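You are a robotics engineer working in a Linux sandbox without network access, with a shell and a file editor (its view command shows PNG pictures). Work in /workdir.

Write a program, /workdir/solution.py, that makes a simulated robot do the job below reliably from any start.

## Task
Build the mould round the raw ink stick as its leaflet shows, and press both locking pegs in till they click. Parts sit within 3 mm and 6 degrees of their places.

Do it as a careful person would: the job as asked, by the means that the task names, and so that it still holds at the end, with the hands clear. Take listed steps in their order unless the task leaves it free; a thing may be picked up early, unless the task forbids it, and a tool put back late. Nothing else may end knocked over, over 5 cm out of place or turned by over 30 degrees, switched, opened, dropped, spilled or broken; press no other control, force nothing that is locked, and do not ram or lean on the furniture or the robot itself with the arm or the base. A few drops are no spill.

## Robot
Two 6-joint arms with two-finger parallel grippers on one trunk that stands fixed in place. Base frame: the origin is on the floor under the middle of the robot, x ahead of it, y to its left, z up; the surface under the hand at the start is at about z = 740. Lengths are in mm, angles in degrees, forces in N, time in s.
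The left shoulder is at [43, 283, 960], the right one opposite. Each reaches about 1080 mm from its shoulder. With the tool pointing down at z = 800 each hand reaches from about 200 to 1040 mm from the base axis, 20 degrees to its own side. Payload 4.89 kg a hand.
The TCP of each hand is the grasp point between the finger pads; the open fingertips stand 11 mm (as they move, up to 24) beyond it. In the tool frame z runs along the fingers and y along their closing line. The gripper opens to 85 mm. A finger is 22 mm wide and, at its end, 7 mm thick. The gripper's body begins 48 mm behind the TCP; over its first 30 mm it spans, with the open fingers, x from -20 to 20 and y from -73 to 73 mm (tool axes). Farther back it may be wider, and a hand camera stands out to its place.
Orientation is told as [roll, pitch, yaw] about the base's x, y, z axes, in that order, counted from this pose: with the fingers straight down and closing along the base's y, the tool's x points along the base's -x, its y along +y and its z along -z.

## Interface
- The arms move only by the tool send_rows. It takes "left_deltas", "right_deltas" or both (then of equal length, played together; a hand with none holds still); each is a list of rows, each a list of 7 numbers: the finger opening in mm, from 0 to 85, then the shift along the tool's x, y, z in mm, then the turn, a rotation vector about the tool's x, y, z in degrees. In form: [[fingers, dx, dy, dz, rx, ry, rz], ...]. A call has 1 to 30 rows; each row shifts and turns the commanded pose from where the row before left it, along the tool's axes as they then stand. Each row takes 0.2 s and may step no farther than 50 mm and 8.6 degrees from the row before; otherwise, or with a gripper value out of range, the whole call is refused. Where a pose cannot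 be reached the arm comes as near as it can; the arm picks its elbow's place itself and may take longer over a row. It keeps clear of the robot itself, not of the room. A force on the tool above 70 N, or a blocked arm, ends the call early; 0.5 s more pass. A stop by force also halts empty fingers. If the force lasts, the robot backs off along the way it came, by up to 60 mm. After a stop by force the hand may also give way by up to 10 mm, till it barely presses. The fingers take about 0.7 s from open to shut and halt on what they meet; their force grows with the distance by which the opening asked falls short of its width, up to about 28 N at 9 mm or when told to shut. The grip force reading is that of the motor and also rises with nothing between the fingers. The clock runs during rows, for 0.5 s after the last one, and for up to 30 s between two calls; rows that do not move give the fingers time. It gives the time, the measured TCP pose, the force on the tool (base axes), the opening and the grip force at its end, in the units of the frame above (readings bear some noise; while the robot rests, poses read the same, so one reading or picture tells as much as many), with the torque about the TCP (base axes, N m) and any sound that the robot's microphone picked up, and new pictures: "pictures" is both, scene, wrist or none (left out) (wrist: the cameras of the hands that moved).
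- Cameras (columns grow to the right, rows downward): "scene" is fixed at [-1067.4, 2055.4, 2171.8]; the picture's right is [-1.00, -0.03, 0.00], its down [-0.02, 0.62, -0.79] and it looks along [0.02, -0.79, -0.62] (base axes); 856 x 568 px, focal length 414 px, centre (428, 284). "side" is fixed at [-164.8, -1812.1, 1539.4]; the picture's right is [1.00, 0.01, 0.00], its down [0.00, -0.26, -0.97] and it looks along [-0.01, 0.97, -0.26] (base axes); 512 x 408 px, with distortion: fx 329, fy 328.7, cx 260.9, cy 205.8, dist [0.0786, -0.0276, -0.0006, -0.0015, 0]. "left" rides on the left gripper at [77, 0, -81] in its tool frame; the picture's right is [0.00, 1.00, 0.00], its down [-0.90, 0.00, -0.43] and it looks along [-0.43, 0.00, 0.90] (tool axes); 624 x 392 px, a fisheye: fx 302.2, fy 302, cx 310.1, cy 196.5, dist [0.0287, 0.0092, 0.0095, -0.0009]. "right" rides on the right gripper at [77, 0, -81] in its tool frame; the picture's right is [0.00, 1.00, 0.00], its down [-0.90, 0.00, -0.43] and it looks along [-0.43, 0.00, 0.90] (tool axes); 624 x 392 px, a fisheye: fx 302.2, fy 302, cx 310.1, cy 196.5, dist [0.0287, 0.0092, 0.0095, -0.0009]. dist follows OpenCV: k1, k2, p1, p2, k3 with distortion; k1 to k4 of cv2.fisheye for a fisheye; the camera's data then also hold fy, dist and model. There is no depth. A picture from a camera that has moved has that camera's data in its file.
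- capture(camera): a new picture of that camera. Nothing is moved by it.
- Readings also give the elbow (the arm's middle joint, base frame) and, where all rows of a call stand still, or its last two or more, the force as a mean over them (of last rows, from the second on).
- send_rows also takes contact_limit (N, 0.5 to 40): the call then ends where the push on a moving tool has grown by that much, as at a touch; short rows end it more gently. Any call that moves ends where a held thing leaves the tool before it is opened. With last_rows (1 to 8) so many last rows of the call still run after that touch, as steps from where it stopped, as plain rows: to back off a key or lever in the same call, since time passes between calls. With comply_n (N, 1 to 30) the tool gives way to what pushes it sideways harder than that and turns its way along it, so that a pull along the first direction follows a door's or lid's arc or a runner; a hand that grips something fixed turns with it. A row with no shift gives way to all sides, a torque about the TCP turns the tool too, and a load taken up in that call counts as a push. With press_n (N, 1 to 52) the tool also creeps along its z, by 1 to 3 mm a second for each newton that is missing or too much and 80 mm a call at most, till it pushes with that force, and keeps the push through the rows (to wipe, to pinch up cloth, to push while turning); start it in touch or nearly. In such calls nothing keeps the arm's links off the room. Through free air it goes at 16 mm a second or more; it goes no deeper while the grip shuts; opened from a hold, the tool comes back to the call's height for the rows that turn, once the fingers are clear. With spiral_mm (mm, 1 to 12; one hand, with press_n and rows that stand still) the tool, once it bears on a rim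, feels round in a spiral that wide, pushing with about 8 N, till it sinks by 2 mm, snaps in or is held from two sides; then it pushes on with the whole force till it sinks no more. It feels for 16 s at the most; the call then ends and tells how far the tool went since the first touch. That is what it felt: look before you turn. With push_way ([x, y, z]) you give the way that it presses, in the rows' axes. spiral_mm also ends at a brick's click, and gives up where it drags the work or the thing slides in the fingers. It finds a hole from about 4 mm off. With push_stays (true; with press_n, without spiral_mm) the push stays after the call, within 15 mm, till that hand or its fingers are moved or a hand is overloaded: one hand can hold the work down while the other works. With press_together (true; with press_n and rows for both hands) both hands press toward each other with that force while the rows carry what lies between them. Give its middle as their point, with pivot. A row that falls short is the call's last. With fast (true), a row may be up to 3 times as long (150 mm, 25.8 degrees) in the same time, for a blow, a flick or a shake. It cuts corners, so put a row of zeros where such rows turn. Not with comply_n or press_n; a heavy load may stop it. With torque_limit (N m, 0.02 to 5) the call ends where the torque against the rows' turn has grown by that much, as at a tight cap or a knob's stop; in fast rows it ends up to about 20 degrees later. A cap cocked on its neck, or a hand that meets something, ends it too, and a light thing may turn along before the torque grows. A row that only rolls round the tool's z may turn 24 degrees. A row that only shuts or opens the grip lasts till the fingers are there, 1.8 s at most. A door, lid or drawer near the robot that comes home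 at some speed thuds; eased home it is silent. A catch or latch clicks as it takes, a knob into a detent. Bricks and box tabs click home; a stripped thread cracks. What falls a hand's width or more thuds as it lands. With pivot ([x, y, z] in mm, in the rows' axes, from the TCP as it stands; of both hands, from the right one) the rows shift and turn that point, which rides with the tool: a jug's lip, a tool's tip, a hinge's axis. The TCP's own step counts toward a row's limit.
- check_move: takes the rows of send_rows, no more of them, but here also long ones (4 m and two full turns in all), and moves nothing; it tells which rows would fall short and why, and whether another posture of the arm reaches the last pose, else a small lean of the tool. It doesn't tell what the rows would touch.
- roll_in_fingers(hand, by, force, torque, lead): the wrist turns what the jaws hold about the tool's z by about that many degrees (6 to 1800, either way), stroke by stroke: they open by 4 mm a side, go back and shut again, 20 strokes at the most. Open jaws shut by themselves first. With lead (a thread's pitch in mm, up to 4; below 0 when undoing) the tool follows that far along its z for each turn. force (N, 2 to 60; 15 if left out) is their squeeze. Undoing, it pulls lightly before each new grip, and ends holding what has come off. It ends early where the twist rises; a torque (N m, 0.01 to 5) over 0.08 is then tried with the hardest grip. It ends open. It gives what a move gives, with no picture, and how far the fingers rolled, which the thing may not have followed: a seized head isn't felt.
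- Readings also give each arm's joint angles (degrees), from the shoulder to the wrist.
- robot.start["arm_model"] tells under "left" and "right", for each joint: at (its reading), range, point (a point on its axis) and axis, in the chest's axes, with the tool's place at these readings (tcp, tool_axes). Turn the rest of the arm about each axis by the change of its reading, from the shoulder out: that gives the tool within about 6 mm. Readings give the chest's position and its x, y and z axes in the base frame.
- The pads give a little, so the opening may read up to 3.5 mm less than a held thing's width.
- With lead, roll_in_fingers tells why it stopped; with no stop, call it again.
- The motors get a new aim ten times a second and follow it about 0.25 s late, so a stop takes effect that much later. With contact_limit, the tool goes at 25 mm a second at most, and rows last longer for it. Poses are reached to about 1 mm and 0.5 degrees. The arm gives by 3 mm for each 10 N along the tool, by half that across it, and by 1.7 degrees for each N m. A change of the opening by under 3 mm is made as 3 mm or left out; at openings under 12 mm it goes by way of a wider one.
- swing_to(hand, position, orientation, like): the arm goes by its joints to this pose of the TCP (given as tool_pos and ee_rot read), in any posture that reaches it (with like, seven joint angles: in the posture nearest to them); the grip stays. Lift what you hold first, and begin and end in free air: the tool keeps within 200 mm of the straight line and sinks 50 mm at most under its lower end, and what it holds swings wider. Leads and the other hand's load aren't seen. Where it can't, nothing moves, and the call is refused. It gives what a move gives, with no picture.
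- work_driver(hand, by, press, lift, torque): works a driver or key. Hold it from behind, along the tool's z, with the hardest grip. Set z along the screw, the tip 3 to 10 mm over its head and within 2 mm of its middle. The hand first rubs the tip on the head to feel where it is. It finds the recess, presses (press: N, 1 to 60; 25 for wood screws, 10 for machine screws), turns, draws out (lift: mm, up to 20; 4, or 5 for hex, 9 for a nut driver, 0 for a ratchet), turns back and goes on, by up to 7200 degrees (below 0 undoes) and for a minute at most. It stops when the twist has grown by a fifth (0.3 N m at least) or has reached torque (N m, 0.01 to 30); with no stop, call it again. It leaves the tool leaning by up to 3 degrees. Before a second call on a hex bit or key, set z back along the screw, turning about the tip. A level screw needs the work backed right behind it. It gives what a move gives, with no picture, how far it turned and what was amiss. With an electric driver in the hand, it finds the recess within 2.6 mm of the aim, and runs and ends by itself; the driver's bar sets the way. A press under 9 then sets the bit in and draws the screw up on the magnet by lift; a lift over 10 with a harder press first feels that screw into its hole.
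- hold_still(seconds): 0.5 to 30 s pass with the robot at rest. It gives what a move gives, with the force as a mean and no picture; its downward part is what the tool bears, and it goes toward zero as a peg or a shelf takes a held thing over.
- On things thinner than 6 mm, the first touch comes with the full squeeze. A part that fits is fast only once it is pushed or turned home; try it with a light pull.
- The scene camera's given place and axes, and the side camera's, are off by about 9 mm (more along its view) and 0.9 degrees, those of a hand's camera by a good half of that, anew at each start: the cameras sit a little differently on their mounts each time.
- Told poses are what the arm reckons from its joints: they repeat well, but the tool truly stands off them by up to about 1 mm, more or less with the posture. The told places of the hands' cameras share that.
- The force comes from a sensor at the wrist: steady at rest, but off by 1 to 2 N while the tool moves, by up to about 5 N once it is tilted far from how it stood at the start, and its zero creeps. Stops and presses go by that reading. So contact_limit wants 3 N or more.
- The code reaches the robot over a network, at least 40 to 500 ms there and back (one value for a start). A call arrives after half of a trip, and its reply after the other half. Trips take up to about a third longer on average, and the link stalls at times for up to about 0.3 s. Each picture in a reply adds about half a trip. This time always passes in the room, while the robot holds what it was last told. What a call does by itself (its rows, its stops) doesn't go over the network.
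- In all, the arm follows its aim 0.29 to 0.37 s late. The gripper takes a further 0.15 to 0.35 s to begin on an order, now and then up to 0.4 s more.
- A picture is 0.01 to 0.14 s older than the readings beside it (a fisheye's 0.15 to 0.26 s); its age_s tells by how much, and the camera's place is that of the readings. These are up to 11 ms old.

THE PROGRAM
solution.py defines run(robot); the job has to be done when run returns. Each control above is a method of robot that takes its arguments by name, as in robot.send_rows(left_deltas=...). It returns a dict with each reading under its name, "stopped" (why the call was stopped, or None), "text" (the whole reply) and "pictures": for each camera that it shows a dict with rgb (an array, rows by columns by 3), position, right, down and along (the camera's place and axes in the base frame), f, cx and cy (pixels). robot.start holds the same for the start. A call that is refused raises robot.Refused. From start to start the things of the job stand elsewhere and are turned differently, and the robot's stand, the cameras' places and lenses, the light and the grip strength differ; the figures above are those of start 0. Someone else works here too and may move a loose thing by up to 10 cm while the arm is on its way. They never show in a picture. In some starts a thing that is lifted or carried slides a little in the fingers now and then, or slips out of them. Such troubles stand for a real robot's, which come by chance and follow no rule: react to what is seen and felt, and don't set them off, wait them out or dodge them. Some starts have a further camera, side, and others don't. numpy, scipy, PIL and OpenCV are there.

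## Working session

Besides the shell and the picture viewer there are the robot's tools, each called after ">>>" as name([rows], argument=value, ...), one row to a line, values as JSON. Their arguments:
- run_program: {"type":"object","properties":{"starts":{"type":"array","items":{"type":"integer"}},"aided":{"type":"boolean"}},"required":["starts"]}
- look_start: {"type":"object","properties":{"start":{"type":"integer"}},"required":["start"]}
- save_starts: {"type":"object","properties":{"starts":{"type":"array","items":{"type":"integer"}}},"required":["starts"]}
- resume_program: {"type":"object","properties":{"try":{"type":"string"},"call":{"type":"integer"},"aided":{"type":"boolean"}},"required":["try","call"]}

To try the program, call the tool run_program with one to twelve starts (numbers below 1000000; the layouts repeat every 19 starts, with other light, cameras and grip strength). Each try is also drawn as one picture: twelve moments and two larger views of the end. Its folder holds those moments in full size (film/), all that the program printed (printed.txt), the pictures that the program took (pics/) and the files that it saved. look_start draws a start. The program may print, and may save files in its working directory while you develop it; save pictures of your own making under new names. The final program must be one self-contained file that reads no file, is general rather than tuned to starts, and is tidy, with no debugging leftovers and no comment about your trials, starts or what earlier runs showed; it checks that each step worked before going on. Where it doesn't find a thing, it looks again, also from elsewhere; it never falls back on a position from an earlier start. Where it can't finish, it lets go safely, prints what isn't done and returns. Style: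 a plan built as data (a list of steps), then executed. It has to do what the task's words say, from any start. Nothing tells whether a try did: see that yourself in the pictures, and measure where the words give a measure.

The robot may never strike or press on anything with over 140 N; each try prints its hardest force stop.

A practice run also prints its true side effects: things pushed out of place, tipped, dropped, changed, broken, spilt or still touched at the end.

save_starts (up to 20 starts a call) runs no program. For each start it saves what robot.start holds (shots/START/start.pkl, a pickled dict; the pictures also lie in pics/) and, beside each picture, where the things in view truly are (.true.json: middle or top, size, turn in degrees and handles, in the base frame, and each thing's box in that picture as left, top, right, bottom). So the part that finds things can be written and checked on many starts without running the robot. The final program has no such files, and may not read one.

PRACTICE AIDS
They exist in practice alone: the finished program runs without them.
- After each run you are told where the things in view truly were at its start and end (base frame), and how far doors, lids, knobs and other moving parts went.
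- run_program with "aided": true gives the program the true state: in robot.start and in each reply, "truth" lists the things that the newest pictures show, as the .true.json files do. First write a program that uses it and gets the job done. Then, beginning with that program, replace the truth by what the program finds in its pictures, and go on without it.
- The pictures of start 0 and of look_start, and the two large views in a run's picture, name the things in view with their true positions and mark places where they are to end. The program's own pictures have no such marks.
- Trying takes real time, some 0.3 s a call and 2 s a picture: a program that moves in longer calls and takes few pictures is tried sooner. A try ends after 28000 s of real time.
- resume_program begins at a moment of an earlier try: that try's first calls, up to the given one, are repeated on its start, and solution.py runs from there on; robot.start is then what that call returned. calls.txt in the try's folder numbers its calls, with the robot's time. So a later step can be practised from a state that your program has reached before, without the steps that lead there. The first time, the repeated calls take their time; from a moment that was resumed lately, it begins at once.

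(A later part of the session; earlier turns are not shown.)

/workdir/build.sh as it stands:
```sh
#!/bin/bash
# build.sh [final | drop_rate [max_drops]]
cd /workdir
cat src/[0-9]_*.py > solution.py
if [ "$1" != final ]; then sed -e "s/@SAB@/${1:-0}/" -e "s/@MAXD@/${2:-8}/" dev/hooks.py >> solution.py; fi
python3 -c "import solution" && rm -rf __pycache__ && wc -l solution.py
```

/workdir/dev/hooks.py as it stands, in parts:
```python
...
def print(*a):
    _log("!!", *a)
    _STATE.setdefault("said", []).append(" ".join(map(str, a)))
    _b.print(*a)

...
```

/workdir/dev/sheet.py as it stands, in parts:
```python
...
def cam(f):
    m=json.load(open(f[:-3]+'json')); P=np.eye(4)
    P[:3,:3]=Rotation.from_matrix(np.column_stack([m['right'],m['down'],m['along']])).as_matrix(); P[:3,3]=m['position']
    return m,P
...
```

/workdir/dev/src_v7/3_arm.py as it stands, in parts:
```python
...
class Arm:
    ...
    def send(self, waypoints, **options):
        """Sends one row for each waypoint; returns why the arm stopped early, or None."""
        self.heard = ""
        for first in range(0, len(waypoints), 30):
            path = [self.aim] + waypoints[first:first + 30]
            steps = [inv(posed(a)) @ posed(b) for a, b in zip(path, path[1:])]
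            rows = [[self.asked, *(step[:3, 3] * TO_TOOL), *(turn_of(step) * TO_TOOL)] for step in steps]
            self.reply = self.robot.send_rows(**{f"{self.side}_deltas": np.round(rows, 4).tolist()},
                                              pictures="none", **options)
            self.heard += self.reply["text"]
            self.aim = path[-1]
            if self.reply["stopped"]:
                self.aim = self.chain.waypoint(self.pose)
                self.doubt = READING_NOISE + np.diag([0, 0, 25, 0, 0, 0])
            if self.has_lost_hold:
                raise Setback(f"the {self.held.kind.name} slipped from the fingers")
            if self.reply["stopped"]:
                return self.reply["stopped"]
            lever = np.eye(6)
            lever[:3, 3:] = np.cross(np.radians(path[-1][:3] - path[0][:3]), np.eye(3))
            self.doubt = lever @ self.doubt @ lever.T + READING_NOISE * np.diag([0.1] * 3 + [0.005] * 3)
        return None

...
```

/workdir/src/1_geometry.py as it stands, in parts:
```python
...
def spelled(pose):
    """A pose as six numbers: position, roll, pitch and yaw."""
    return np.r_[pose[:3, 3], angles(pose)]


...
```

>>> run_program(starts=[70001,70002,70003,70004,70005,70006,70007,70008,70009,70010,70011,70012])

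```text
start 70001: the program ran to its end; ended at 727 s after 260 calls; force stops 0; side effects: none; picture: runs/029_start70001/film.png
truly, at the start (base frame, mm): carved die middle [571.0, 216.0, 746.0], turned 38.0 degrees; end block middle [818.0, -34.0, 754.0], turned -35.0 degrees; side cheek middle [740.0, -147.0, 754.0], turned 2.0 degrees; end block middle [545.0, 80.0, 754.0], turned -139.0 degrees; side cheek middle [814.0, -262.0, 754.0], turned 174.0 degrees; raw ink stick middle [733.0, 292.0, 746.0], turned -67.0 degrees; red pressing block middle [799.0, 237.0, 749.0], turned -89.0 degrees; mould yoke middle [624.0, -2.0, 746.0], turned -99.0 degrees; blue locking peg middle [662.0, 210.0, 749.0], turned 97.0 degrees; blue locking peg middle [712.0, -260.0, 749.0], turned -56.0 degrees; peg holder middle [617.0, -198.0, 756.0], turned -90.0 degrees; brass brush cap middle [670.0, 485.0, 761.0], turned -90.0 degrees; cork stopper middle [747.0, 487.0, 751.0], turned -90.0 degrees; pocket brush middle [589.0, 535.0, 752.0], turned 0.0 degrees; brush rest middle [590.0, 550.0, 746.0], turned -90.0 degrees; white mixing dish middle [670.0, 562.0, 749.0], turned -90.0 degrees
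truly, at the end (base frame, mm): carved die middle [747.0, 0.0, 766.0], turned 90.0 degrees; end block middle [747.0, 53.0, 774.0], turned -90.0 degrees; side cheek middle [727.0, 0.0, 774.0], turned 90.0 degrees; end block middle [747.0, -53.0, 774.0], turned 0.0 degrees; side cheek middle [768.0, 0.0, 774.0], turned 90.0 degrees; red pressing block middle [748.0, 0.0, 793.0], turned -90.0 degrees; mould yoke middle [747.0, 0.0, 809.0], turned -90.0 degrees; blue locking peg middle [747.0, -83.0, 811.0], turned 170.0 degrees; blue locking peg middle [747.0, 83.0, 811.0], turned 146.0 degrees; pocket brush middle [589.0, 535.0, 752.0], turned 0.0 degrees; blue-bound cane middle [575.0, -705.0, 755.0], turned -179.0 degrees; brass brush cap middle [670.0, 485.0, 761.0], turned -90.0 degrees; white mixing dish middle [670.0, 562.0, 749.0], turned -90.0 degrees; white-bound cane middle [621.0, -705.0, 755.0], turned -179.0 degrees; cane rest middle [642.0, -705.0, 746.0], turned -90.0 degrees; red-bound cane middle [667.0, -705.0, 755.0], turned -179.0 degrees

start 70002: the program ran to its end; ended at 950 s after 358 calls; force stops 0; side effects: none; picture: runs/029_start70002/film.png
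truly, at the start (base frame, mm): carved die middle [665.0, 303.0, 746.0], turned 136.0 degrees; end block middle [769.0, 338.0, 754.0], turned 35.0 degrees; side cheek middle [725.0, -139.0, 754.0], turned -91.0 degrees; end block middle [853.0, 312.0, 754.0], turned -55.0 degrees; side cheek middle [722.0, 9.0, 754.0], turned -85.0 degrees; raw ink stick middle [737.0, 235.0, 746.0], turned 7.0 degrees; red pressing block middle [844.0, 226.0, 749.0], turned 131.0 degrees; mould yoke middle [647.0, 31.0, 746.0], turned -97.0 degrees; blue locking peg middle [782.0, -159.0, 749.0], turned -94.0 degrees; blue locking peg middle [804.0, -222.0, 749.0], turned 89.0 degrees; peg holder middle [667.0, -148.0, 756.0], turned -90.0 degrees; brass brush cap middle [720.0, 535.0, 761.0], turned -90.0 degrees; pocket brush middle [639.0, 585.0, 752.0], turned 0.0 degrees; cork stopper middle [797.0, 537.0, 751.0], turned -90.0 degrees
truly, at the end (base frame, mm): end block middle [797.0, -3.0, 774.0], turned 0.0 degrees; side cheek middle [776.0, 50.0, 774.0], turned -90.0 degrees; end block middle [797.0, 103.0, 774.0], turned 180.0 degrees; side cheek middle [818.0, 50.0, 774.0], turned -90.0 degrees; red pressing block middle [798.0, 49.0, 793.0], turned -90.0 degrees; mould yoke middle [797.0, 50.0, 809.0], turned -90.0 degrees; blue locking peg middle [797.0, 133.0, 811.0], turned -9.0 degrees; blue locking peg middle [797.0, -33.0, 811.0], turned 178.0 degrees; pocket brush middle [639.0, 585.0, 752.0], turned 0.0 degrees; blue-bound cane middle [625.0, -655.0, 755.0], turned -179.0 degrees; brush rest middle [640.0, 600.0, 746.0], turned -90.0 degrees; white-bound cane middle [671.0, -655.0, 755.0], turned -179.0 degrees; cane rest middle [692.0, -655.0, 746.0],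 turned -90.0 degrees; white mixing dish middle [720.0, 612.0, 749.0], turned -90.0 degrees; red-bound cane middle [717.0, -655.0, 755.0], turned -179.0 degrees
stick the first peg in: the locking peg does not lie as it did
stick the second peg in: the locking peg does not go in

start 70003: the program ran to its end; ended at 862 s after 288 calls; force stops 0; side effects: none; picture: runs/029_start70003/film.png
truly, at the start (base frame, mm): carved die middle [579.0, 208.0, 746.0], turned -81.0 degrees; end block middle [534.0, 28.0, 754.0], turned -113.0 degrees; side cheek middle [672.0, -254.0, 754.0], turned -31.0 degrees; end block middle [480.0, 59.0, 754.0], turned -108.0 degrees; side cheek middle [511.0, -240.0, 754.0], turned 91.0 degrees; raw ink stick middle [663.0, 176.0, 746.0], turned 71.0 degrees; red pressing block middle [774.0, 208.0, 749.0], turned -75.0 degrees; mould yoke middle [599.0, -101.0, 746.0], turned -102.0 degrees; blue locking peg middle [723.0, 64.0, 749.0], turned 61.0 degrees; blue locking peg middle [512.0, -350.0, 749.0], turned 121.0 degrees; brass brush cap middle [620.0, 385.0, 761.0], turned -90.0 degrees; peg holder middle [567.0, -298.0, 756.0], turned -90.0 degrees; pocket brush middle [539.0, 435.0, 752.0], turned 0.0 degrees; brush rest middle [540.0, 450.0, 746.0], turned -90.0 degrees; cork stopper middle [697.0, 387.0, 751.0], turned -90.0 degrees; white mixing dish middle [620.0, 462.0, 749.0], turned -90.0 degrees
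truly, at the end (base frame, mm): carved die middle [697.0, -100.0, 766.0], turned -90.0 degrees; end block middle [697.0, -153.0, 774.0], turned 180.0 degrees; side cheek middle [718.0, -100.0, 774.0], turned -90.0 degrees; end block middle [697.0, -47.0, 774.0], turned 0.0 degrees; side cheek middle [676.0, -100.0, 774.0], turned 90.0 degrees; raw ink stick middle [698.0, -99.0, 778.0], turned -90.0 degrees; red pressing block middle [698.0, -99.0, 793.0], turned -90.0 degrees; mould yoke middle [697.0, -100.0, 809.0], turned -90.0 degrees; blue locking peg middle [697.0, -17.0, 811.0], turned 36.0 degrees; pocket brush middle [539.0, 435.0, 752.0], turned 0.0 degrees; brush rest middle [540.0, 450.0, 746.0], turned -90.0 degrees; white mixing dish middle [620.0, 462.0, 749.0], turned -90.0 degrees; brass brush cap middle [620.0, 385.0, 761.0], turned -90.0 degrees; peg holder middle [567.0, -298.0, 756.0], turned -90.0 degrees; paint block middle [662.0, 630.0, 753.0], turned -90.0 degrees; blue-bound cane middle [525.0, -805.0, 755.0], turned -179.0 degrees
put in the ink stick: the ink stick slipped from the fingers

start 70004: the program ran to its end; ended at 929 s after 351 calls; force stops 0; side effects: none; picture: runs/029_start70004/film.png
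truly, at the start (base frame, mm): carved die middle [591.0, 134.0, 746.0], turned 0.0 degrees; end block middle [491.0, 121.0, 754.0], turned -171.0 degrees; side cheek middle [738.0, -225.0, 754.0], turned -114.0 degrees; end block middle [604.0, -131.0, 754.0], turned 9.0 degrees; side cheek middle [668.0, -349.0, 754.0], turned 14.0 degrees; raw ink stick middle [699.0, 269.0, 746.0], turned 144.0 degrees; red pressing block middle [709.0, 149.0, 749.0], turned -113.0 degrees; mould yoke middle [544.0, -2.0, 746.0], turned 35.0 degrees; blue locking peg middle [501.0, -139.0, 749.0], turned -115.0 degrees; blue locking peg middle [661.0, -173.0, 749.0], turned 162.0 degrees; peg holder middle [567.0, -248.0, 756.0], turned -90.0 degrees; brass brush cap middle [620.0, 435.0, 761.0], turned -90.0 degrees; cork stopper middle [697.0, 437.0, 751.0], turned -90.0 degrees; mould leaflet middle [896.0, -68.0, 873.0], turned -88.0 degrees; teal water pot middle [697.0, 515.0, 761.0], turned -90.0 degrees; pocket brush middle [539.0, 485.0, 752.0], turned 0.0 degrees
truly, at the end (base frame, mm): carved die middle [697.0, -50.0, 766.0], turned 90.0 degrees; end block middle [697.0, -102.0, 774.0], turned 90.0 degrees; side cheek middle [718.0, -50.0, 774.0], turned 90.0 degrees; end block middle [697.0, 2.0, 774.0], turned 0.0 degrees; side cheek middle [676.0, -50.0, 774.0], turned -90.0 degrees; raw ink stick middle [696.0, -50.0, 778.0], turned 90.0 degrees; red pressing block middle [697.0, -50.0, 793.0], turned -90.0 degrees; mould yoke middle [697.0, -50.0, 809.0], turned 90.0 degrees; blue locking peg middle [697.0, -133.0, 811.0], turned -167.0 degrees; blue locking peg middle [697.0, 33.0, 811.0], turned -145.0 degrees; pocket brush middle [539.0, 485.0, 752.0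], turned 0.0 degrees; brush rest middle [540.0, 500.0, 746.0], turned -90.0 degrees; white mixing dish middle [620.0, 512.0, 749.0], turned -90.0 degrees; blue-bound cane middle [525.0, -755.0, 755.0], turned -179.0 degrees; white-bound cane middle [571.0, -755.0, 755.0], turned -179.0 degrees; teal water pot middle [697.0, 515.0, 761.0], turned -90.0 degrees
set the first end block: the end block slipped from the fingers
put in the pressing block: the pressing block slipped from the fingers
stick the second peg in: the locking peg slipped from the fingers

start 70005: the program ran to its end; ended at 763 s after 268 calls; force stops 0; side effects: none; picture: runs/029_start70005/film.png
truly, at the start (base frame, mm): carved die middle [570.0, 300.0, 746.0], turned 9.0 degrees; end block middle [690.0, 408.0, 754.0], turned -44.0 degrees; side cheek middle [676.0, -68.0, 754.0], turned -29.0 degrees; end block middle [602.0, 53.0, 754.0], turned -67.0 degrees; side cheek middle [552.0, -213.0, 754.0], turned 35.0 degrees; raw ink stick middle [555.0, 391.0, 746.0], turned 108.0 degrees; red pressing block middle [721.0, 302.0, 749.0], turned -144.0 degrees; mould yoke middle [537.0, 134.0, 746.0], turned -101.0 degrees; blue locking peg middle [856.0, -156.0, 750.0], turned -174.0 degrees; blue locking peg middle [784.0, -150.0, 749.0], turned -143.0 degrees; peg holder middle [567.0, -98.0, 756.0], turned -90.0 degrees; mould leaflet middle [893.0, 117.0, 873.0], turned -88.0 degrees; brass brush cap middle [620.0, 585.0, 761.0], turned -90.0 degrees; cork stopper middle [697.0, 587.0, 751.0], turned -90.0 degrees
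truly, at the end (base frame, mm): carved die middle [697.0, 100.0, 766.0], turned -90.0 degrees; end block middle [697.0, 152.0, 774.0], turned -90.0 degrees; side cheek middle [676.0, 100.0, 774.0], turned 90.0 degrees; side cheek middle [718.0, 100.0, 774.0], turned -90.0 degrees; red pressing block middle [697.0, 100.0, 793.0], turned 90.0 degrees; mould yoke middle [697.0, 100.0, 809.0], turned 90.0 degrees; blue locking peg middle [697.0, 183.0, 811.0], turned -179.0 degrees; blue locking peg middle [697.0, 17.0, 811.0], turned 147.0 degrees; blue-bound cane middle [525.0, -605.0, 755.0], turned -179.0 degrees; white-bound cane middle [571.0, -605.0, 755.0], turned -179.0 degrees; pocket brush middle [539.0, 635.0, 752.0], turned 0.0 degrees; brush rest middle [540.0, 650.0, 746.0], turned -90.0 degrees; cane rest middle [592.0, -605.0, 746.0], turned -90.0 degrees; red-bound cane middle [617.0, -605.0, 755.0], turned -179.0 degrees; white mixing dish middle [620.0, 662.0, 749.0], turned -90.0 degrees; black-bound cane middle [663.0, -605.0, 755.0], turned -179.0 degrees

start 70006: the program ran to its end; ended at 738 s after 289 calls; force stops 0; side effects: none; picture: runs/029_start70006/film.png
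truly, at the start (base frame, mm): carved die middle [669.0, 306.0, 746.0], turned -65.0 degrees; end block middle [613.0, 189.0, 754.0], turned 26.0 degrees; side cheek middle [549.0, -241.0, 754.0], turned -81.0 degrees; end block middle [701.0, 200.0, 754.0], turned -3.0 degrees; side cheek middle [759.0, -229.0, 754.0], turned -18.0 degrees; raw ink stick middle [576.0, 25.0, 746.0], turned -133.0 degrees; red pressing block middle [766.0, 315.0, 749.0], turned 38.0 degrees; mould yoke middle [658.0, 51.0, 746.0], turned -93.0 degrees; blue locking peg middle [790.0, -302.0, 749.0], turned -94.0 degrees; blue locking peg middle [610.0, -340.0, 749.0], turned -170.0 degrees; peg holder middle [617.0, -248.0, 756.0], turned -90.0 degrees; mould leaflet middle [948.0, -50.0, 873.0], turned -88.0 degrees; brass brush cap middle [670.0, 435.0, 761.0], turned -90.0 degrees
truly, at the end (base frame, mm): carved die middle [747.0, -50.0, 766.0], turned -90.0 degrees; end block middle [747.0, 3.0, 774.0], turned -180.0 degrees; side cheek middle [768.0, -49.0, 774.0], turned -90.0 degrees; end block middle [747.0, -103.0, 774.0], turned 0.0 degrees; side cheek middle [726.0, -50.0, 774.0], turned -90.0 degrees; raw ink stick middle [748.0, -50.0, 778.0], turned -90.0 degrees; red pressing block middle [748.0, -50.0, 793.0], turned -90.0 degrees; mould yoke middle [747.0, -50.0, 809.0], turned -90.0 degrees; blue locking peg middle [747.0, 33.0, 811.0], turned 169.0 degrees; blue locking peg middle [747.0, -133.0, 811.0], turned 179.0 degrees; pocket brush middle [589.0, 485.0, 752.0], turned 0.0 degrees; brush rest middle [590.0, 500.0, 746.0], turned -90.0 degrees; brass brush cap middle [670.0, 435.0, 761.0], turned -90.0 degrees; white mixing dish middle [670.0, 512.0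, 749.0], turned -90.0 degrees; blue-bound cane middle [575.0, -755.0, 755.0], turned -179.0 degrees; white-bound cane middle [621.0, -755.0, 755.0], turned -179.0 degrees

start 70007: the program ran to its end; ended at 666 s after 253 calls; force stops 0; side effects: none; picture: runs/029_start70007/film.png
truly, at the start (base frame, mm): carved die middle [576.0, 133.0, 746.0], turned -23.0 degrees; end block middle [622.0, -7.0, 754.0], turned 125.0 degrees; side cheek middle [591.0, -335.0, 754.0], turned -171.0 degrees; end block middle [671.0, 117.0, 754.0], turned -94.0 degrees; side cheek middle [806.0, -222.0, 754.0], turned -28.0 degrees; raw ink stick middle [503.0, -118.0, 746.0], turned -94.0 degrees; red pressing block middle [528.0, 36.0, 749.0], turned -87.0 degrees; mould yoke middle [572.0, -50.0, 746.0], turned -90.0 degrees; blue locking peg middle [841.0, -329.0, 749.0], turned -47.0 degrees; blue locking peg middle [627.0, -76.0, 749.0], turned 140.0 degrees; peg holder middle [567.0, -248.0, 756.0], turned -90.0 degrees; mould leaflet middle [885.0, 43.0, 873.0], turned -91.0 degrees; brass brush cap middle [620.0, 435.0, 761.0], turned -90.0 degrees
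truly, at the end (base frame, mm): carved die middle [697.0, -49.0, 766.0], turned -90.0 degrees; end block middle [697.0, -103.0, 774.0], turned 180.0 degrees; side cheek middle [718.0, -50.0, 774.0], turned 90.0 degrees; end block middle [697.0, 3.0, 774.0], turned -90.0 degrees; side cheek middle [676.0, -49.0, 774.0], turned 90.0 degrees; raw ink stick middle [697.0, -48.0, 778.0], turned -90.0 degrees; red pressing block middle [698.0, -49.0, 793.0], turned -90.0 degrees; mould yoke middle [697.0, -49.0, 809.0], turned -90.0 degrees; blue locking peg middle [697.0, 33.0, 811.0], turned 161.0 degrees; pocket brush middle [539.0, 485.0, 752.0], turned 0.0 degrees; brush rest middle [540.0, 500.0, 746.0], turned -90.0 degrees; brass brush cap middle [620.0, 435.0, 761.0], turned -90.0 degrees; white mixing dish middle [620.0, 512.0, 749.0], turned -90.0 degrees; blue-bound cane middle [525.0, -755.0, 755.0], turned -179.0 degrees; white-bound cane middle [571.0, -755.0, 755.0], turned -179.0 degrees; teal water pot middle [697.0, 515.0, 761.0], turned -90.0 degrees

start 70008: the program ran to its end; ended at 797 s after 299 calls; force stops 0; side effects: none; picture: runs/029_start70008/film.png
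truly, at the start (base frame, mm): carved die middle [616.0, -134.0, 746.0], turned -119.0 degrees; end block middle [717.0, 128.0, 754.0], turned 1.0 degrees; side cheek middle [488.0, -250.0, 754.0], turned -87.0 degrees; end block middle [644.0, 104.0, 754.0], turned 27.0 degrees; side cheek middle [676.0, -276.0, 754.0], turned 60.0 degrees; raw ink stick middle [578.0, 245.0, 746.0], turned 43.0 degrees; red pressing block middle [726.0, 176.0, 749.0], turned 179.0 degrees; mould yoke middle [506.0, -39.0, 746.0], turned -67.0 degrees; blue locking peg middle [582.0, -335.0, 749.0], turned 177.0 degrees; blue locking peg middle [763.0, -13.0, 749.0], turned 133.0 degrees; peg holder middle [567.0, -248.0, 756.0], turned -90.0 degrees; brass brush cap middle [620.0, 435.0, 761.0], turned -90.0 degrees
truly, at the end (base frame, mm): carved die middle [697.0, -50.0, 766.0], turned 90.0 degrees; end block middle [697.0, -103.0, 774.0], turned 0.0 degrees; side cheek middle [718.0, -50.0, 774.0], turned -90.0 degrees; end block middle [697.0, 3.0, 774.0], turned -180.0 degrees; side cheek middle [676.0, -50.0, 774.0], turned 90.0 degrees; raw ink stick middle [697.0, -49.0, 778.0], turned -89.0 degrees; red pressing block middle [697.0, -50.0, 793.0], turned -90.0 degrees; mould yoke middle [697.0, -50.0, 809.0], turned 90.0 degrees; blue locking peg middle [697.0, -133.0, 811.0], turned 147.0 degrees; blue locking peg middle [697.0, 33.0, 811.0], turned -173.0 degrees; brass brush cap middle [620.0, 435.0, 761.0], turned -90.0 degrees; white mixing dish middle [620.0, 512.0, 749.0], turned -90.0 degrees; blue-bound cane middle [525.0, -755.0, 755.0], turned -179.0 degrees; white-bound cane middle [571.0, -755.0, 755.0], turned -179.0 degrees; teal water pot middle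 [697.0, 515.0, 761.0], turned -90.0 degrees; cane rest middle [592.0, -755.0, 746.0], turned -90.0 degrees
put in the pressing block: the pressing block does not lie as it did

start 70009: the program ran to its end; ended at 772 s after 291 calls; force stops 0; side effects: none; picture: runs/029_start70009/film.png
truly, at the start (base frame, mm): carved die middle [579.0, 384.0, 746.0], turned -30.0 degrees; end block middle [506.0, 110.0, 754.0], turned 165.0 degrees; side cheek middle [590.0, 76.0, 754.0], turned -105.0 degrees; end block middle [824.0, 373.0, 754.0], turned -62.0 degrees; side cheek middle [793.0, -193.0, 754.0], turned -168.0 degrees; raw ink stick middle [767.0, 236.0, 746.0], turned -109.0 degrees; red pressing block middle [499.0, 54.0, 749.0], turned -8.0 degrees; mould yoke middle [621.0, 241.0, 746.0], turned -3.0 degrees; blue locking peg middle [588.0, 186.0, 750.0], turned 155.0 degrees; blue locking peg middle [494.0, -39.0, 749.0], turned 89.0 degrees; peg holder middle [567.0, -148.0, 756.0], turned -90.0 degrees; brass brush cap middle [620.0, 535.0, 761.0], turned -90.0 degrees; cork stopper middle [697.0, 537.0, 751.0], turned -90.0 degrees; pocket brush middle [539.0, 585.0, 752.0], turned 0.0 degrees; brush rest middle [540.0, 600.0, 746.0], turned -90.0 degrees
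truly, at the end (base frame, mm): carved die middle [697.0, 50.0, 766.0], turned -90.0 degrees; end block middle [697.0, -3.0, 774.0], turned 90.0 degrees; side cheek middle [718.0, 50.0, 774.0], turned -90.0 degrees; end block middle [697.0, 103.0, 774.0], turned 90.0 degrees; side cheek middle [676.0, 50.0, 774.0], turned -90.0 degrees; red pressing block middle [698.0, 49.0, 793.0], turned 90.0 degrees; mould yoke middle [697.0, 50.0, 809.0], turned -90.0 degrees; blue locking peg middle [697.0, -33.0, 811.0], turned -172.0 degrees; blue locking peg middle [697.0, 133.0, 811.0], turned 175.0 degrees; pocket brush middle [539.0, 585.0, 752.0], turned 0.0 degrees; brush rest middle [540.0, 600.0, 746.0], turned -90.0 degrees; blue-bound cane middle [525.0, -655.0, 755.0], turned -179.0 degrees; white-bound cane middle [571.0, -655.0, 755.0], turned -179.0 degrees; brass brush cap middle [620.0, 535.0, 761.0], turned -90.0 degrees; cane rest middle [592.0, -655.0, 746.0], turned -90.0 degrees; white mixing dish middle [620.0, 612.0, 749.0], turned -90.0 degrees
stick the second peg in: the locking peg slipped from the fingers

start 70010: the program ran to its end; ended at 700 s after 270 calls; force stops 0; side effects: none; picture: runs/029_start70010/film.png
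truly, at the start (base frame, mm): carved die middle [566.0, 314.0, 746.0], turned 49.0 degrees; end block middle [681.0, 257.0, 754.0], turned 15.0 degrees; side cheek middle [572.0, -2.0, 754.0], turned -87.0 degrees; end block middle [755.0, 219.0, 754.0], turned 140.0 degrees; side cheek middle [766.0, -38.0, 754.0], turned -92.0 degrees; raw ink stick middle [738.0, 329.0, 746.0], turned -110.0 degrees; red pressing block middle [506.0, 56.0, 749.0], turned 133.0 degrees; mould yoke middle [552.0, 150.0, 746.0], turned 13.0 degrees; blue locking peg middle [633.0, -223.0, 750.0], turned 166.0 degrees; blue locking peg middle [619.0, 37.0, 749.0], turned 108.0 degrees; peg holder middle [567.0, -148.0, 756.0], turned -90.0 degrees; mould leaflet middle [894.0, -3.0, 873.0], turned -91.0 degrees
truly, at the end (base frame, mm): carved die middle [697.0, 50.0, 766.0], turned 90.0 degrees; end block middle [697.0, 103.0, 774.0], turned 0.0 degrees; side cheek middle [718.0, 50.0, 774.0], turned -90.0 degrees; end block middle [697.0, -3.0, 774.0], turned -90.0 degrees; side cheek middle [676.0, 50.0, 774.0], turned -90.0 degrees; red pressing block middle [697.0, 49.0, 793.0], turned -90.0 degrees; mould yoke middle [697.0, 50.0, 809.0], turned -90.0 degrees; blue locking peg middle [697.0, 133.0, 811.0], turned -159.0 degrees; blue locking peg middle [697.0, -33.0, 811.0], turned -165.0 degrees; pocket brush middle [539.0, 585.0, 752.0], turned 0.0 degrees; brush rest middle [540.0, 600.0, 746.0], turned -90.0 degrees; blue-bound cane middle [525.0, -655.0, 755.0], turned -179.0 degrees; brass brush cap middle [620.0, 535.0, 761.0], turned -90.0 degrees; white-bound cane middle [571.0, -655.0, 755.0], turned -179.0 degrees; cane rest middle [592.0, -655.0, 746.0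], turned -90.0 degrees; white mixing dish middle [620.0, 612.0, 749.0], turned -90.0 degrees

start 70011: the program ran to its end; ended at 692 s after 258 calls; force stops 0; side effects: none; picture: runs/029_start70011/film.png
truly, at the start (base frame, mm): carved die middle [568.0, 163.0, 746.0], turned -25.0 degrees; end block middle [585.0, 259.0, 754.0], turned -6.0 degrees; side cheek middle [621.0, -177.0, 754.0], turned -178.0 degrees; end block middle [573.0, 333.0, 754.0], turned -50.0 degrees; side cheek middle [722.0, -34.0, 754.0], turned 0.0 degrees; raw ink stick middle [600.0, 396.0, 746.0], turned -9.0 degrees; red pressing block middle [758.0, 345.0, 749.0], turned -43.0 degrees; mould yoke middle [671.0, 266.0, 746.0], turned -90.0 degrees; blue locking peg middle [676.0, 126.0, 749.0], turned -111.0 degrees; blue locking peg middle [594.0, 57.0, 749.0], turned 19.0 degrees; peg holder middle [617.0, -98.0, 756.0], turned -90.0 degrees; brass brush cap middle [670.0, 585.0, 761.0], turned -90.0 degrees; cork stopper middle [747.0, 587.0, 751.0], turned -90.0 degrees; pocket brush middle [589.0, 635.0, 752.0], turned 0.0 degrees; white mixing dish middle [670.0, 662.0, 749.0], turned -90.0 degrees; brush rest middle [590.0, 650.0, 746.0], turned -90.0 degrees
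truly, at the end (base frame, mm): carved die middle [747.0, 100.0, 766.0], turned 90.0 degrees; end block middle [747.0, 153.0, 774.0], turned 90.0 degrees; side cheek middle [768.0, 100.0, 774.0], turned -90.0 degrees; end block middle [747.0, 47.0, 774.0], turned -90.0 degrees; side cheek middle [726.0, 100.0, 774.0], turned 90.0 degrees; raw ink stick middle [747.0, 100.0, 778.0], turned 89.0 degrees; red pressing block middle [747.0, 101.0, 793.0], turned -90.0 degrees; mould yoke middle [747.0, 100.0, 809.0], turned -90.0 degrees; blue locking peg middle [747.0, 17.0, 811.0], turned 169.0 degrees; blue locking peg middle [747.0, 183.0, 811.0], turned -179.0 degrees; blue-bound cane middle [575.0, -605.0, 755.0], turned -179.0 degrees; pocket brush middle [589.0, 635.0, 752.0], turned 0.0 degrees; white-bound cane middle [621.0, -605.0, 755.0], turned -179.0 degrees; brush rest middle [590.0, 650.0, 746.0], turned -90.0 degrees; cane rest middle [642.0, -605.0, 746.0], turned -90.0 degrees; red-bound cane middle [667.0, -605.0, 755.0], turned -179.0 degrees
set the second end block: the end block does not lie as it did

start 70012: the program ran to its end; ended at 715 s after 274 calls; force stops 0; side effects: none; picture: runs/029_start70012/film.png
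truly, at the start (base frame, mm): carved die middle [541.0, 204.0, 746.0], turned 120.0 degrees; end block middle [773.0, -150.0, 754.0], turned 24.0 degrees; side cheek middle [691.0, -267.0, 754.0], turned -174.0 degrees; end block middle [496.0, 112.0, 754.0], turned -171.0 degrees; side cheek middle [665.0, -386.0, 754.0], turned 31.0 degrees; raw ink stick middle [504.0, -180.0, 746.0], turned 111.0 degrees; red pressing block middle [729.0, 136.0, 749.0], turned -113.0 degrees; mould yoke middle [602.0, -86.0, 746.0], turned 70.0 degrees; blue locking peg middle [493.0, -32.0, 749.0], turned -169.0 degrees; blue locking peg middle [480.0, -321.0, 749.0], turned -123.0 degrees; peg holder middle [567.0, -298.0, 756.0], turned -90.0 degrees; brass brush cap middle [620.0, 385.0, 761.0], turned -90.0 degrees; cork stopper middle [697.0, 387.0, 751.0], turned -90.0 degrees; pocket brush middle [539.0, 435.0, 752.0], turned 0.0 degrees; brush rest middle [540.0, 450.0, 746.0], turned -90.0 degrees; white mixing dish middle [620.0, 462.0, 749.0], turned -90.0 degrees
truly, at the end (base frame, mm): carved die middle [697.0, -100.0, 766.0], turned 90.0 degrees; end block middle [697.0, -48.0, 774.0], turned 90.0 degrees; side cheek middle [718.0, -100.0, 774.0], turned 90.0 degrees; end block middle [697.0, -153.0, 774.0], turned -90.0 degrees; side cheek middle [676.0, -100.0, 774.0], turned 90.0 degrees; raw ink stick middle [697.0, -101.0, 778.0], turned -90.0 degrees; red pressing block middle [698.0, -100.0, 793.0], turned -90.0 degrees; mould yoke middle [697.0, -100.0, 809.0], turned -90.0 degrees; blue locking peg middle [697.0, -17.0, 811.0], turned -168.0 degrees; blue locking peg middle [697.0, -183.0, 811.0], turned 148.0 degrees; white mixing dish middle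 [620.0, 462.0, 749.0], turned -90.0 degrees; brass brush cap middle [620.0, 385.0, 761.0], turned -90.0 degrees; peg holder middle [567.0, -298.0, 756.0], turned -90.0 degrees; paint block middle [662.0, 630.0, 753.0], turned -90.0 degrees; blue-bound cane middle [525.0, -805.0, 755.0], turned -179.0 degrees; teal water pot middle [697.0, 465.0, 761.0], turned -90.0 degrees
set the first end block: the end block does not lie as it did
```

```bash
cd /workdir && python3 dev/sheet.py 029_start70001:747,0 029_start70002:797,50 029_start70003:697,-100 029_start70005:697,100 029_start70007:697,-50 029_start70009:697,50 029_start70010:697,50 029_start70004:697,-50 && cp view/v.png view/a.png && python3 - <<'E'
import sys,glob,json,cv2,numpy as np
sys.argv=['x']; src=open('dev/sheet.py').read().split('tiles=[]')[0]; exec(src)
H=[]
for f in sorted(glob.glob('runs/029_start70002/pics/*.png')):
    if 'left' in f or 'right' in f:
        m,P=cam(f); H.append((f,m,P,P@np.linalg.inv(M)))
for i,h in list(enumerate(H))[-44:-5]:
    print(i,h[0].split('/')[-1][:5],S.spelled(h[3]).round().astype(int).tolist(),end='; ')
E
```

```text
029_start70001 base fit 0.95 ink score 0.66 off [ 0.3  0.3 -0.2]
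029_start70002 base fit 0.95 ink score 0.60 off [ 0.7 -1.   0.2]
029_start70003 base fit 0.97 ink score 0.44 off [0.1 0.4 0.9]
029_start70005 base fit 0.93 ink score 0.55 off [-0.5 -0.9 -3.4]
029_start70007 base fit 0.92 ink score 0.48 off [-0.3  1.6  0.7]
029_start70009 base fit 0.95 ink score 0.78 off [-0.2  0.3  1. ]
029_start70010 base fit 0.91 ink score 0.86 off [ 0.1 -0.9  0.2]
029_start70004 base fit 0.96 ink score 0.67 off [-0.8  0.6  0.2]
79 252_r [779, -33, 867, 0, -45, 0]; 80 256_r [780, -33, 884, 0, -45, 0]; 81 263_r [824, -116, 886, 0, 0, -1]; 82 265_r [824, -115, 803, 0, 0, -1]; 83 270_r [824, -115, 793, 0, 0, -1]; 84 274_r [643, 60, 809, 0, 0, 180]; 85 280_r [635, 60, 886, 0, 45, 180]; 86 282_r [635, 60, 797, 0, 45, 179]; 87 287_r [635, 60, 787, 0, 45, 180]; 88 291_r [779, 133, 883, 0, -45, 0]; 89 293_r [780, 133, 867, 0, -45, 0]; 90 297_r [779, 133, 882, 0, -45, 0]; 91 299_r [780, 133, 867, 0, -45, 0]; 92 303_r [782, 133, 883, 0, -45, 0]; 93 308_r [782, 133, 867, 0, -45, 0]; 94 312_r [778, 134, 884, 0, -45, 0]; 95 314_r [777, 133, 867, 0, -45, 0]; 96 316_r [770, 134, 868, 0, -45, 0]; 97 320_r [778, 133, 884, 0, -45, 0]; 98 322_r [777, 133, 867, 0, -45, 0]; 99 327_r [768, 133, 883, 1, -45, -1]; 100 330_r [764, 133, 870, 1, -45, -1]; 101 334_r [770, 136, 887, 0, -45, 0]; 102 336_r [770, 136, 871, 0, -45, 0]; 103 340_r [770, 130, 887, 0, -45, -1]; 104 342_r [769, 131, 871, 0, -45, -1]; 105 344_r [770, 131, 871, 0, -45, -1]; 106 350_r [689, 270, 812, 0, 45, 179]; 107 358_l [805, 135, 914, 0, 20, 0]; 108 361_l [819, 74, 882, 0, -15, 110]; 109 363_l [737, 94, 878, 0, -20, 30]; 110 365_l [737, 166, 878, 0, -20, -30]; 111 367_l [819, 187, 883, 0, -15, -110]; 112 371_r [690, 271, 886, 0, 45, 180]; 113 373_r [690, 272, 797, 0, 45, 179]; 114 379_r [690, 272, 787, 0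, 45, 179]; 115 382_r [779, 132, 882, 0, -45, 0]; 116 385_r [778, 133, 866, 0, -45, 0]; 117 389_r [778, 133, 883, 0, -45, 0]; 
```

View /workdir/view/a.png

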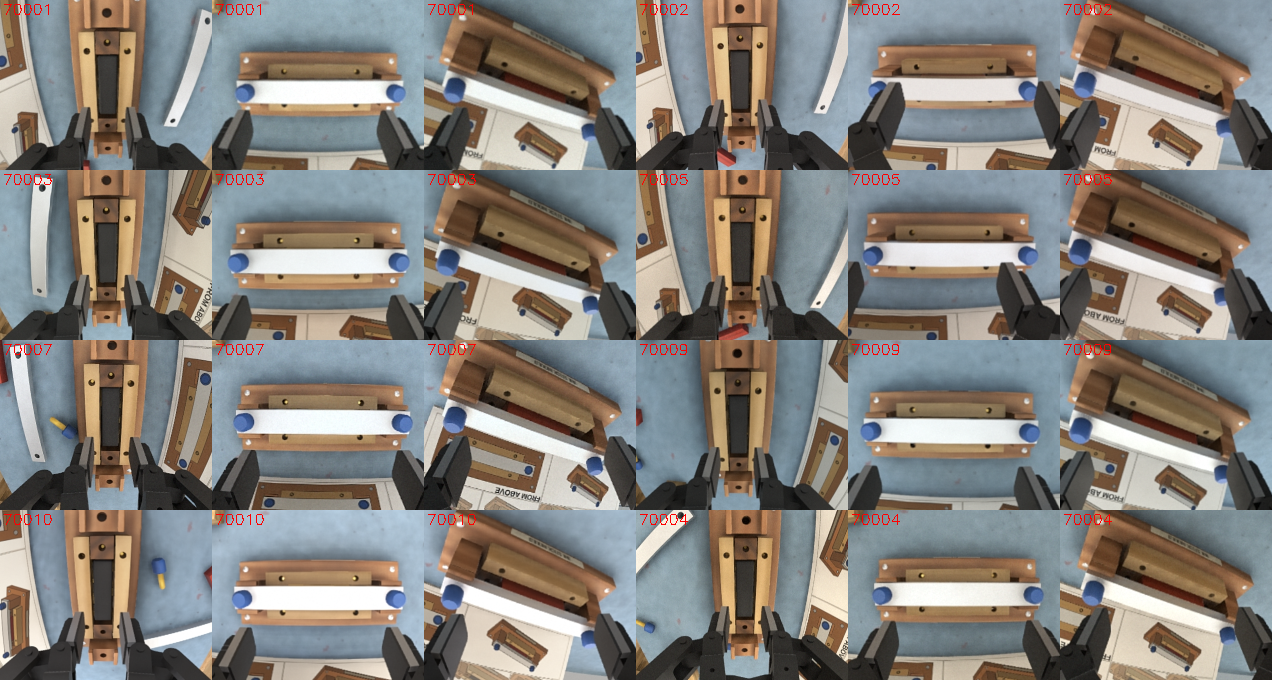

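```bash
cd /workdir && python3 - <<'E'
import cv2,numpy as np
T=[]
for n in (287,291,293,299,314,330,379,385):
    im=cv2.imread(f'runs/029_start70002/pics/{n}_right.png')[190:390,230:390]
    im=cv2.resize(im,None,fx=2,fy=1.6,interpolation=cv2.INTER_CUBIC); cv2.putText(im,str(n),(2,16),0,0.6,(0,0,255),2); T.append(im)
cv2.imwrite('view/v.png',np.vstack([np.hstack(T[:4]),np.hstack(T[4:])]))
E
sed -n '/^2[45][0-9] /p' runs/029_start70002/calls.txt | tr '\n' ';' | sed 's/send_rows/R/g; s/capture/C/g'
```

```text
240 637.4 s R;241 637.5 s C;242 639.7 s R;243 642.9 s R;244 644.9 s R;245 647.3 s R;246 647.4 s C;247 655.0 s R;248 657.0 s R;249 657.1 s C;250 660.3 s R;251 660.4 s C;252 664.6 s R;253 667.2 s R;254 669.3 s R;255 669.4 s C;256 672.7 s R;257 672.8 s C;258 676.9 s R;259 679.5 s R;
```

View /workdir/view/v.png

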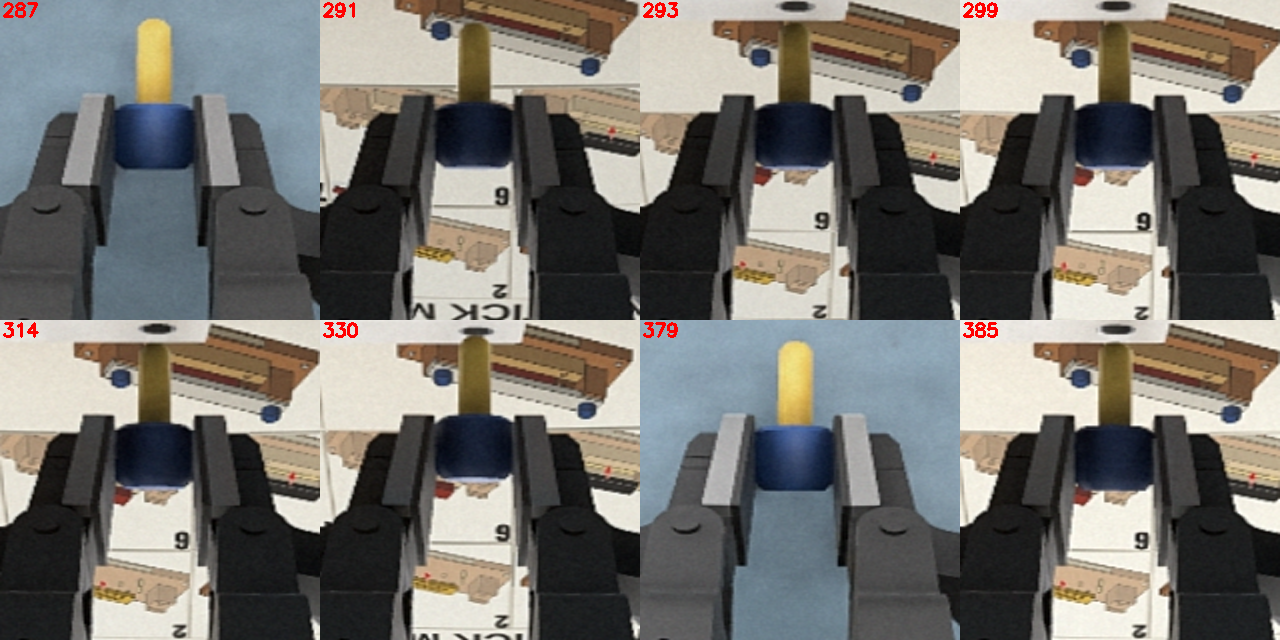

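```bash
cd /workdir && ./build.sh 0
```

```text
1810 solution.py
```

>>> run_program(starts=[70002], aided=true)

```text
start 70002: the program ran to its end; ended at 746 s after 279 calls; force stops 0; side effects: none; picture: runs/030_start70002/film.png
truly, at the start (base frame, mm): carved die middle [665.0, 303.0, 746.0], turned 136.0 degrees; end block middle [769.0, 338.0, 754.0], turned 35.0 degrees; side cheek middle [725.0, -139.0, 754.0], turned -91.0 degrees; end block middle [853.0, 312.0, 754.0], turned -55.0 degrees; side cheek middle [722.0, 9.0, 754.0], turned -85.0 degrees; raw ink stick middle [737.0, 235.0, 746.0], turned 7.0 degrees; red pressing block middle [844.0, 226.0, 749.0], turned 131.0 degrees; mould yoke middle [647.0, 31.0, 746.0], turned -97.0 degrees; blue locking peg middle [782.0, -159.0, 749.0], turned -94.0 degrees; blue locking peg middle [804.0, -222.0, 749.0], turned 89.0 degrees; peg holder middle [667.0, -148.0, 756.0], turned -90.0 degrees; brass brush cap middle [720.0, 535.0, 761.0], turned -90.0 degrees; pocket brush middle [639.0, 585.0, 752.0], turned 0.0 degrees; cork stopper middle [797.0, 537.0, 751.0], turned -90.0 degrees
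truly, at the end (base frame, mm): end block middle [797.0, -3.0, 774.0], turned -180.0 degrees; side cheek middle [776.0, 50.0, 774.0], turned -90.0 degrees; end block middle [797.0, 103.0, 774.0], turned 90.0 degrees; side cheek middle [818.0, 50.0, 774.0], turned -90.0 degrees; red pressing block middle [798.0, 49.0, 793.0], turned -90.0 degrees; mould yoke middle [797.0, 50.0, 809.0], turned -90.0 degrees; blue locking peg middle [797.0, -33.0, 811.0], turned -168.0 degrees; blue locking peg middle [797.0, 133.0, 811.0], turned 179.0 degrees; pocket brush middle [639.0, 585.0, 752.0], turned 0.0 degrees; blue-bound cane middle [625.0, -655.0, 755.0], turned -179.0 degrees; brush rest middle [640.0, 600.0, 746.0], turned -90.0 degrees; white-bound cane middle [671.0, -655.0, 755.0], turned -179.0 degrees; cane rest middle [692.0, -655.0, 746.0], turned -90.0 degrees; white mixing dish middle [720.0, 612.0, 749.0], turned -90.0 degrees; red-bound cane middle [717.0, -655.0, 755.0], turned -179.0 degrees
lay the carved die on its pins: the carved die does not lie as it did
```

```bash
cd /workdir && cat > solution.py <<'E'
def run(robot):
    def tell(tag, r):
        t = robot.capture(camera="right").get("truth") or []
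        t = t["things"] if isinstance(t, dict) else t
        print(tag, r["right_tool_pos"], r["right_ee_rot"], r["right_wrist_force"], r["right_opening"], str(r["stopped"])[:40],
              [(x["name"][-4:], x["centre"], x["tilt"]) for x in t if ("peg" in x["name"] and x["centre"][1] > 100) or "yoke" in x["name"]])
    tell("entry", robot.start)
    s = 0.5 ** 0.5
    # straight down for a hand pitched by -45 degrees
    r = robot.send_rows(right_deltas=[[0, s, 0, s, 0, 0, 0]] * 22, contact_limit=10, pictures="none")
    tell("down", r)
E
```

```text
(no output)
```

>>> resume_program(try="029_start70002", call=250, aided=true)

```text
start 70002: the program ran to its end; ended at 664 s after 3 calls; force stops 0; side effects: mould peg is still touched; picture: runs/031_start70002/film.png
truly, at the start (base frame, mm): carved die middle [665.0, 303.0, 746.0], turned 136.0 degrees; end block middle [769.0, 338.0, 754.0], turned 35.0 degrees; side cheek middle [725.0, -139.0, 754.0], turned -91.0 degrees; end block middle [853.0, 312.0, 754.0], turned -55.0 degrees; side cheek middle [722.0, 9.0, 754.0], turned -85.0 degrees; raw ink stick middle [737.0, 235.0, 746.0], turned 7.0 degrees; red pressing block middle [844.0, 226.0, 749.0], turned 131.0 degrees; mould yoke middle [647.0, 31.0, 746.0], turned -97.0 degrees; blue locking peg middle [782.0, -159.0, 749.0], turned -94.0 degrees; blue locking peg middle [804.0, -222.0, 749.0], turned 89.0 degrees; peg holder middle [667.0, -148.0, 756.0], turned -90.0 degrees; brass brush cap middle [720.0, 535.0, 761.0], turned -90.0 degrees; pocket brush middle [639.0, 585.0, 752.0], turned 0.0 degrees; cork stopper middle [797.0, 537.0, 751.0], turned -90.0 degrees
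truly, at the end (base frame, mm): carved die middle [797.0, 50.0, 766.0], turned 90.0 degrees; end block middle [797.0, -3.0, 774.0], turned 0.0 degrees; side cheek middle [776.0, 50.0, 774.0], turned -90.0 degrees; end block middle [797.0, 103.0, 774.0], turned 180.0 degrees; side cheek middle [818.0, 50.0, 774.0], turned -90.0 degrees; raw ink stick middle [798.0, 50.0, 778.0], turned 90.0 degrees; red pressing block middle [798.0, 49.0, 793.0], turned -90.0 degrees; mould yoke middle [797.0, 50.0, 809.0], turned -90.0 degrees; blue locking peg middle [801.0, 133.0, 837.0], turned -11.0 degrees; blue locking peg middle [797.0, -33.0, 811.0], turned 178.0 degrees; mould leaflet middle [1003.0, 50.0, 873.0], turned -90.0 degrees; peg holder middle [667.0, -148.0, 756.0], turned -90.0 degrees; pocket brush middle [639.0, 585.0, 752.0], turned 0.0 degrees; brush rest middle [640.0, 600.0, 746.0], turned -90.0 degrees; brass brush cap middle [720.0, 535.0, 761.0], turned -90.0 degrees; cork stopper middle [797.0, 537.0, 751.0], turned -90.0 degrees
entry [780.9, 133.5, 866.1] [0.0, -45.0, -0.1] [-1.9, 2.0, 0.7] 18.3 None [('yoke', [797.0, 50.0, 809.0], 0), (' peg', [801.0, 133.0, 841.0], 3)]
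down [780.6, 133.6, 861.7] [0.2, -45.3, -0.4] [-1.0, 2.1, 2.1] 18.3 stopped in row 13 (right hand): the forc [('yoke', [797.0, 50.0, 809.0], 0), (' peg', [801.0, 133.0, 837.0], 3)]
```

```bash
cd /workdir && cp dev/final_v7.py solution.py && md5sum solution.py; grep -h -A12 "fit \[stick the second" runs/030_start70002/log.txt | head -0; grep -h "TRUE in hand blue\|held locking\|send.*10}" runs/030_start70002/log.txt | tail -12 | cut -c1-170
```

```text
ac361937e4042ffd21e509becdce118f  solution.py
  TRUE in hand blue locking peg [ -5.4   0.2 -30.6] -169.0 0
  held locking peg:1.00@[-5.7, 0.1, -29.9, -0.0, 45.0, 179.9]
  TRUE in hand blue locking peg [ -5.7  -0.  -30.3] -168.0 0
  held locking peg:1.00@[-5.7, 0.1, -29.9, -0.1, 44.9, 179.9]
  send t=618.8 {'contact_limit': 10} -> None [] at [779.5, -32.9, 845.7, 0.1, -45.2, 0.2] aimz 843.9 F [-1.5, 1.4, 5.6] open 18.3
  TRUE in hand blue locking peg [ -4.5  -0.2 -29.5] 2.0 90
  held locking peg:1.00@[-4.8, 0.1, -29.6, 0.0, 45.0, -180.0]
  TRUE in hand blue locking peg [ -5.    0.1 -29.1] 179.0 0
  held locking peg:1.00@[-4.8, -0.0, -29.6, 0.0, 45.0, -179.9]
  TRUE in hand blue locking peg [ -4.3   0.2 -29.6] 179.0 0
  held locking peg:1.00@[-4.8, -0.0, -29.6, 0.1, 45.0, -179.8]
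  send t=682.1 {'contact_limit': 10} -> None [] at [779.3, 133.4, 845.1, 0.0, -45.4, 0.1] aimz 843.2 F [-1.4, 1.3, 5.4] open 18.9
```

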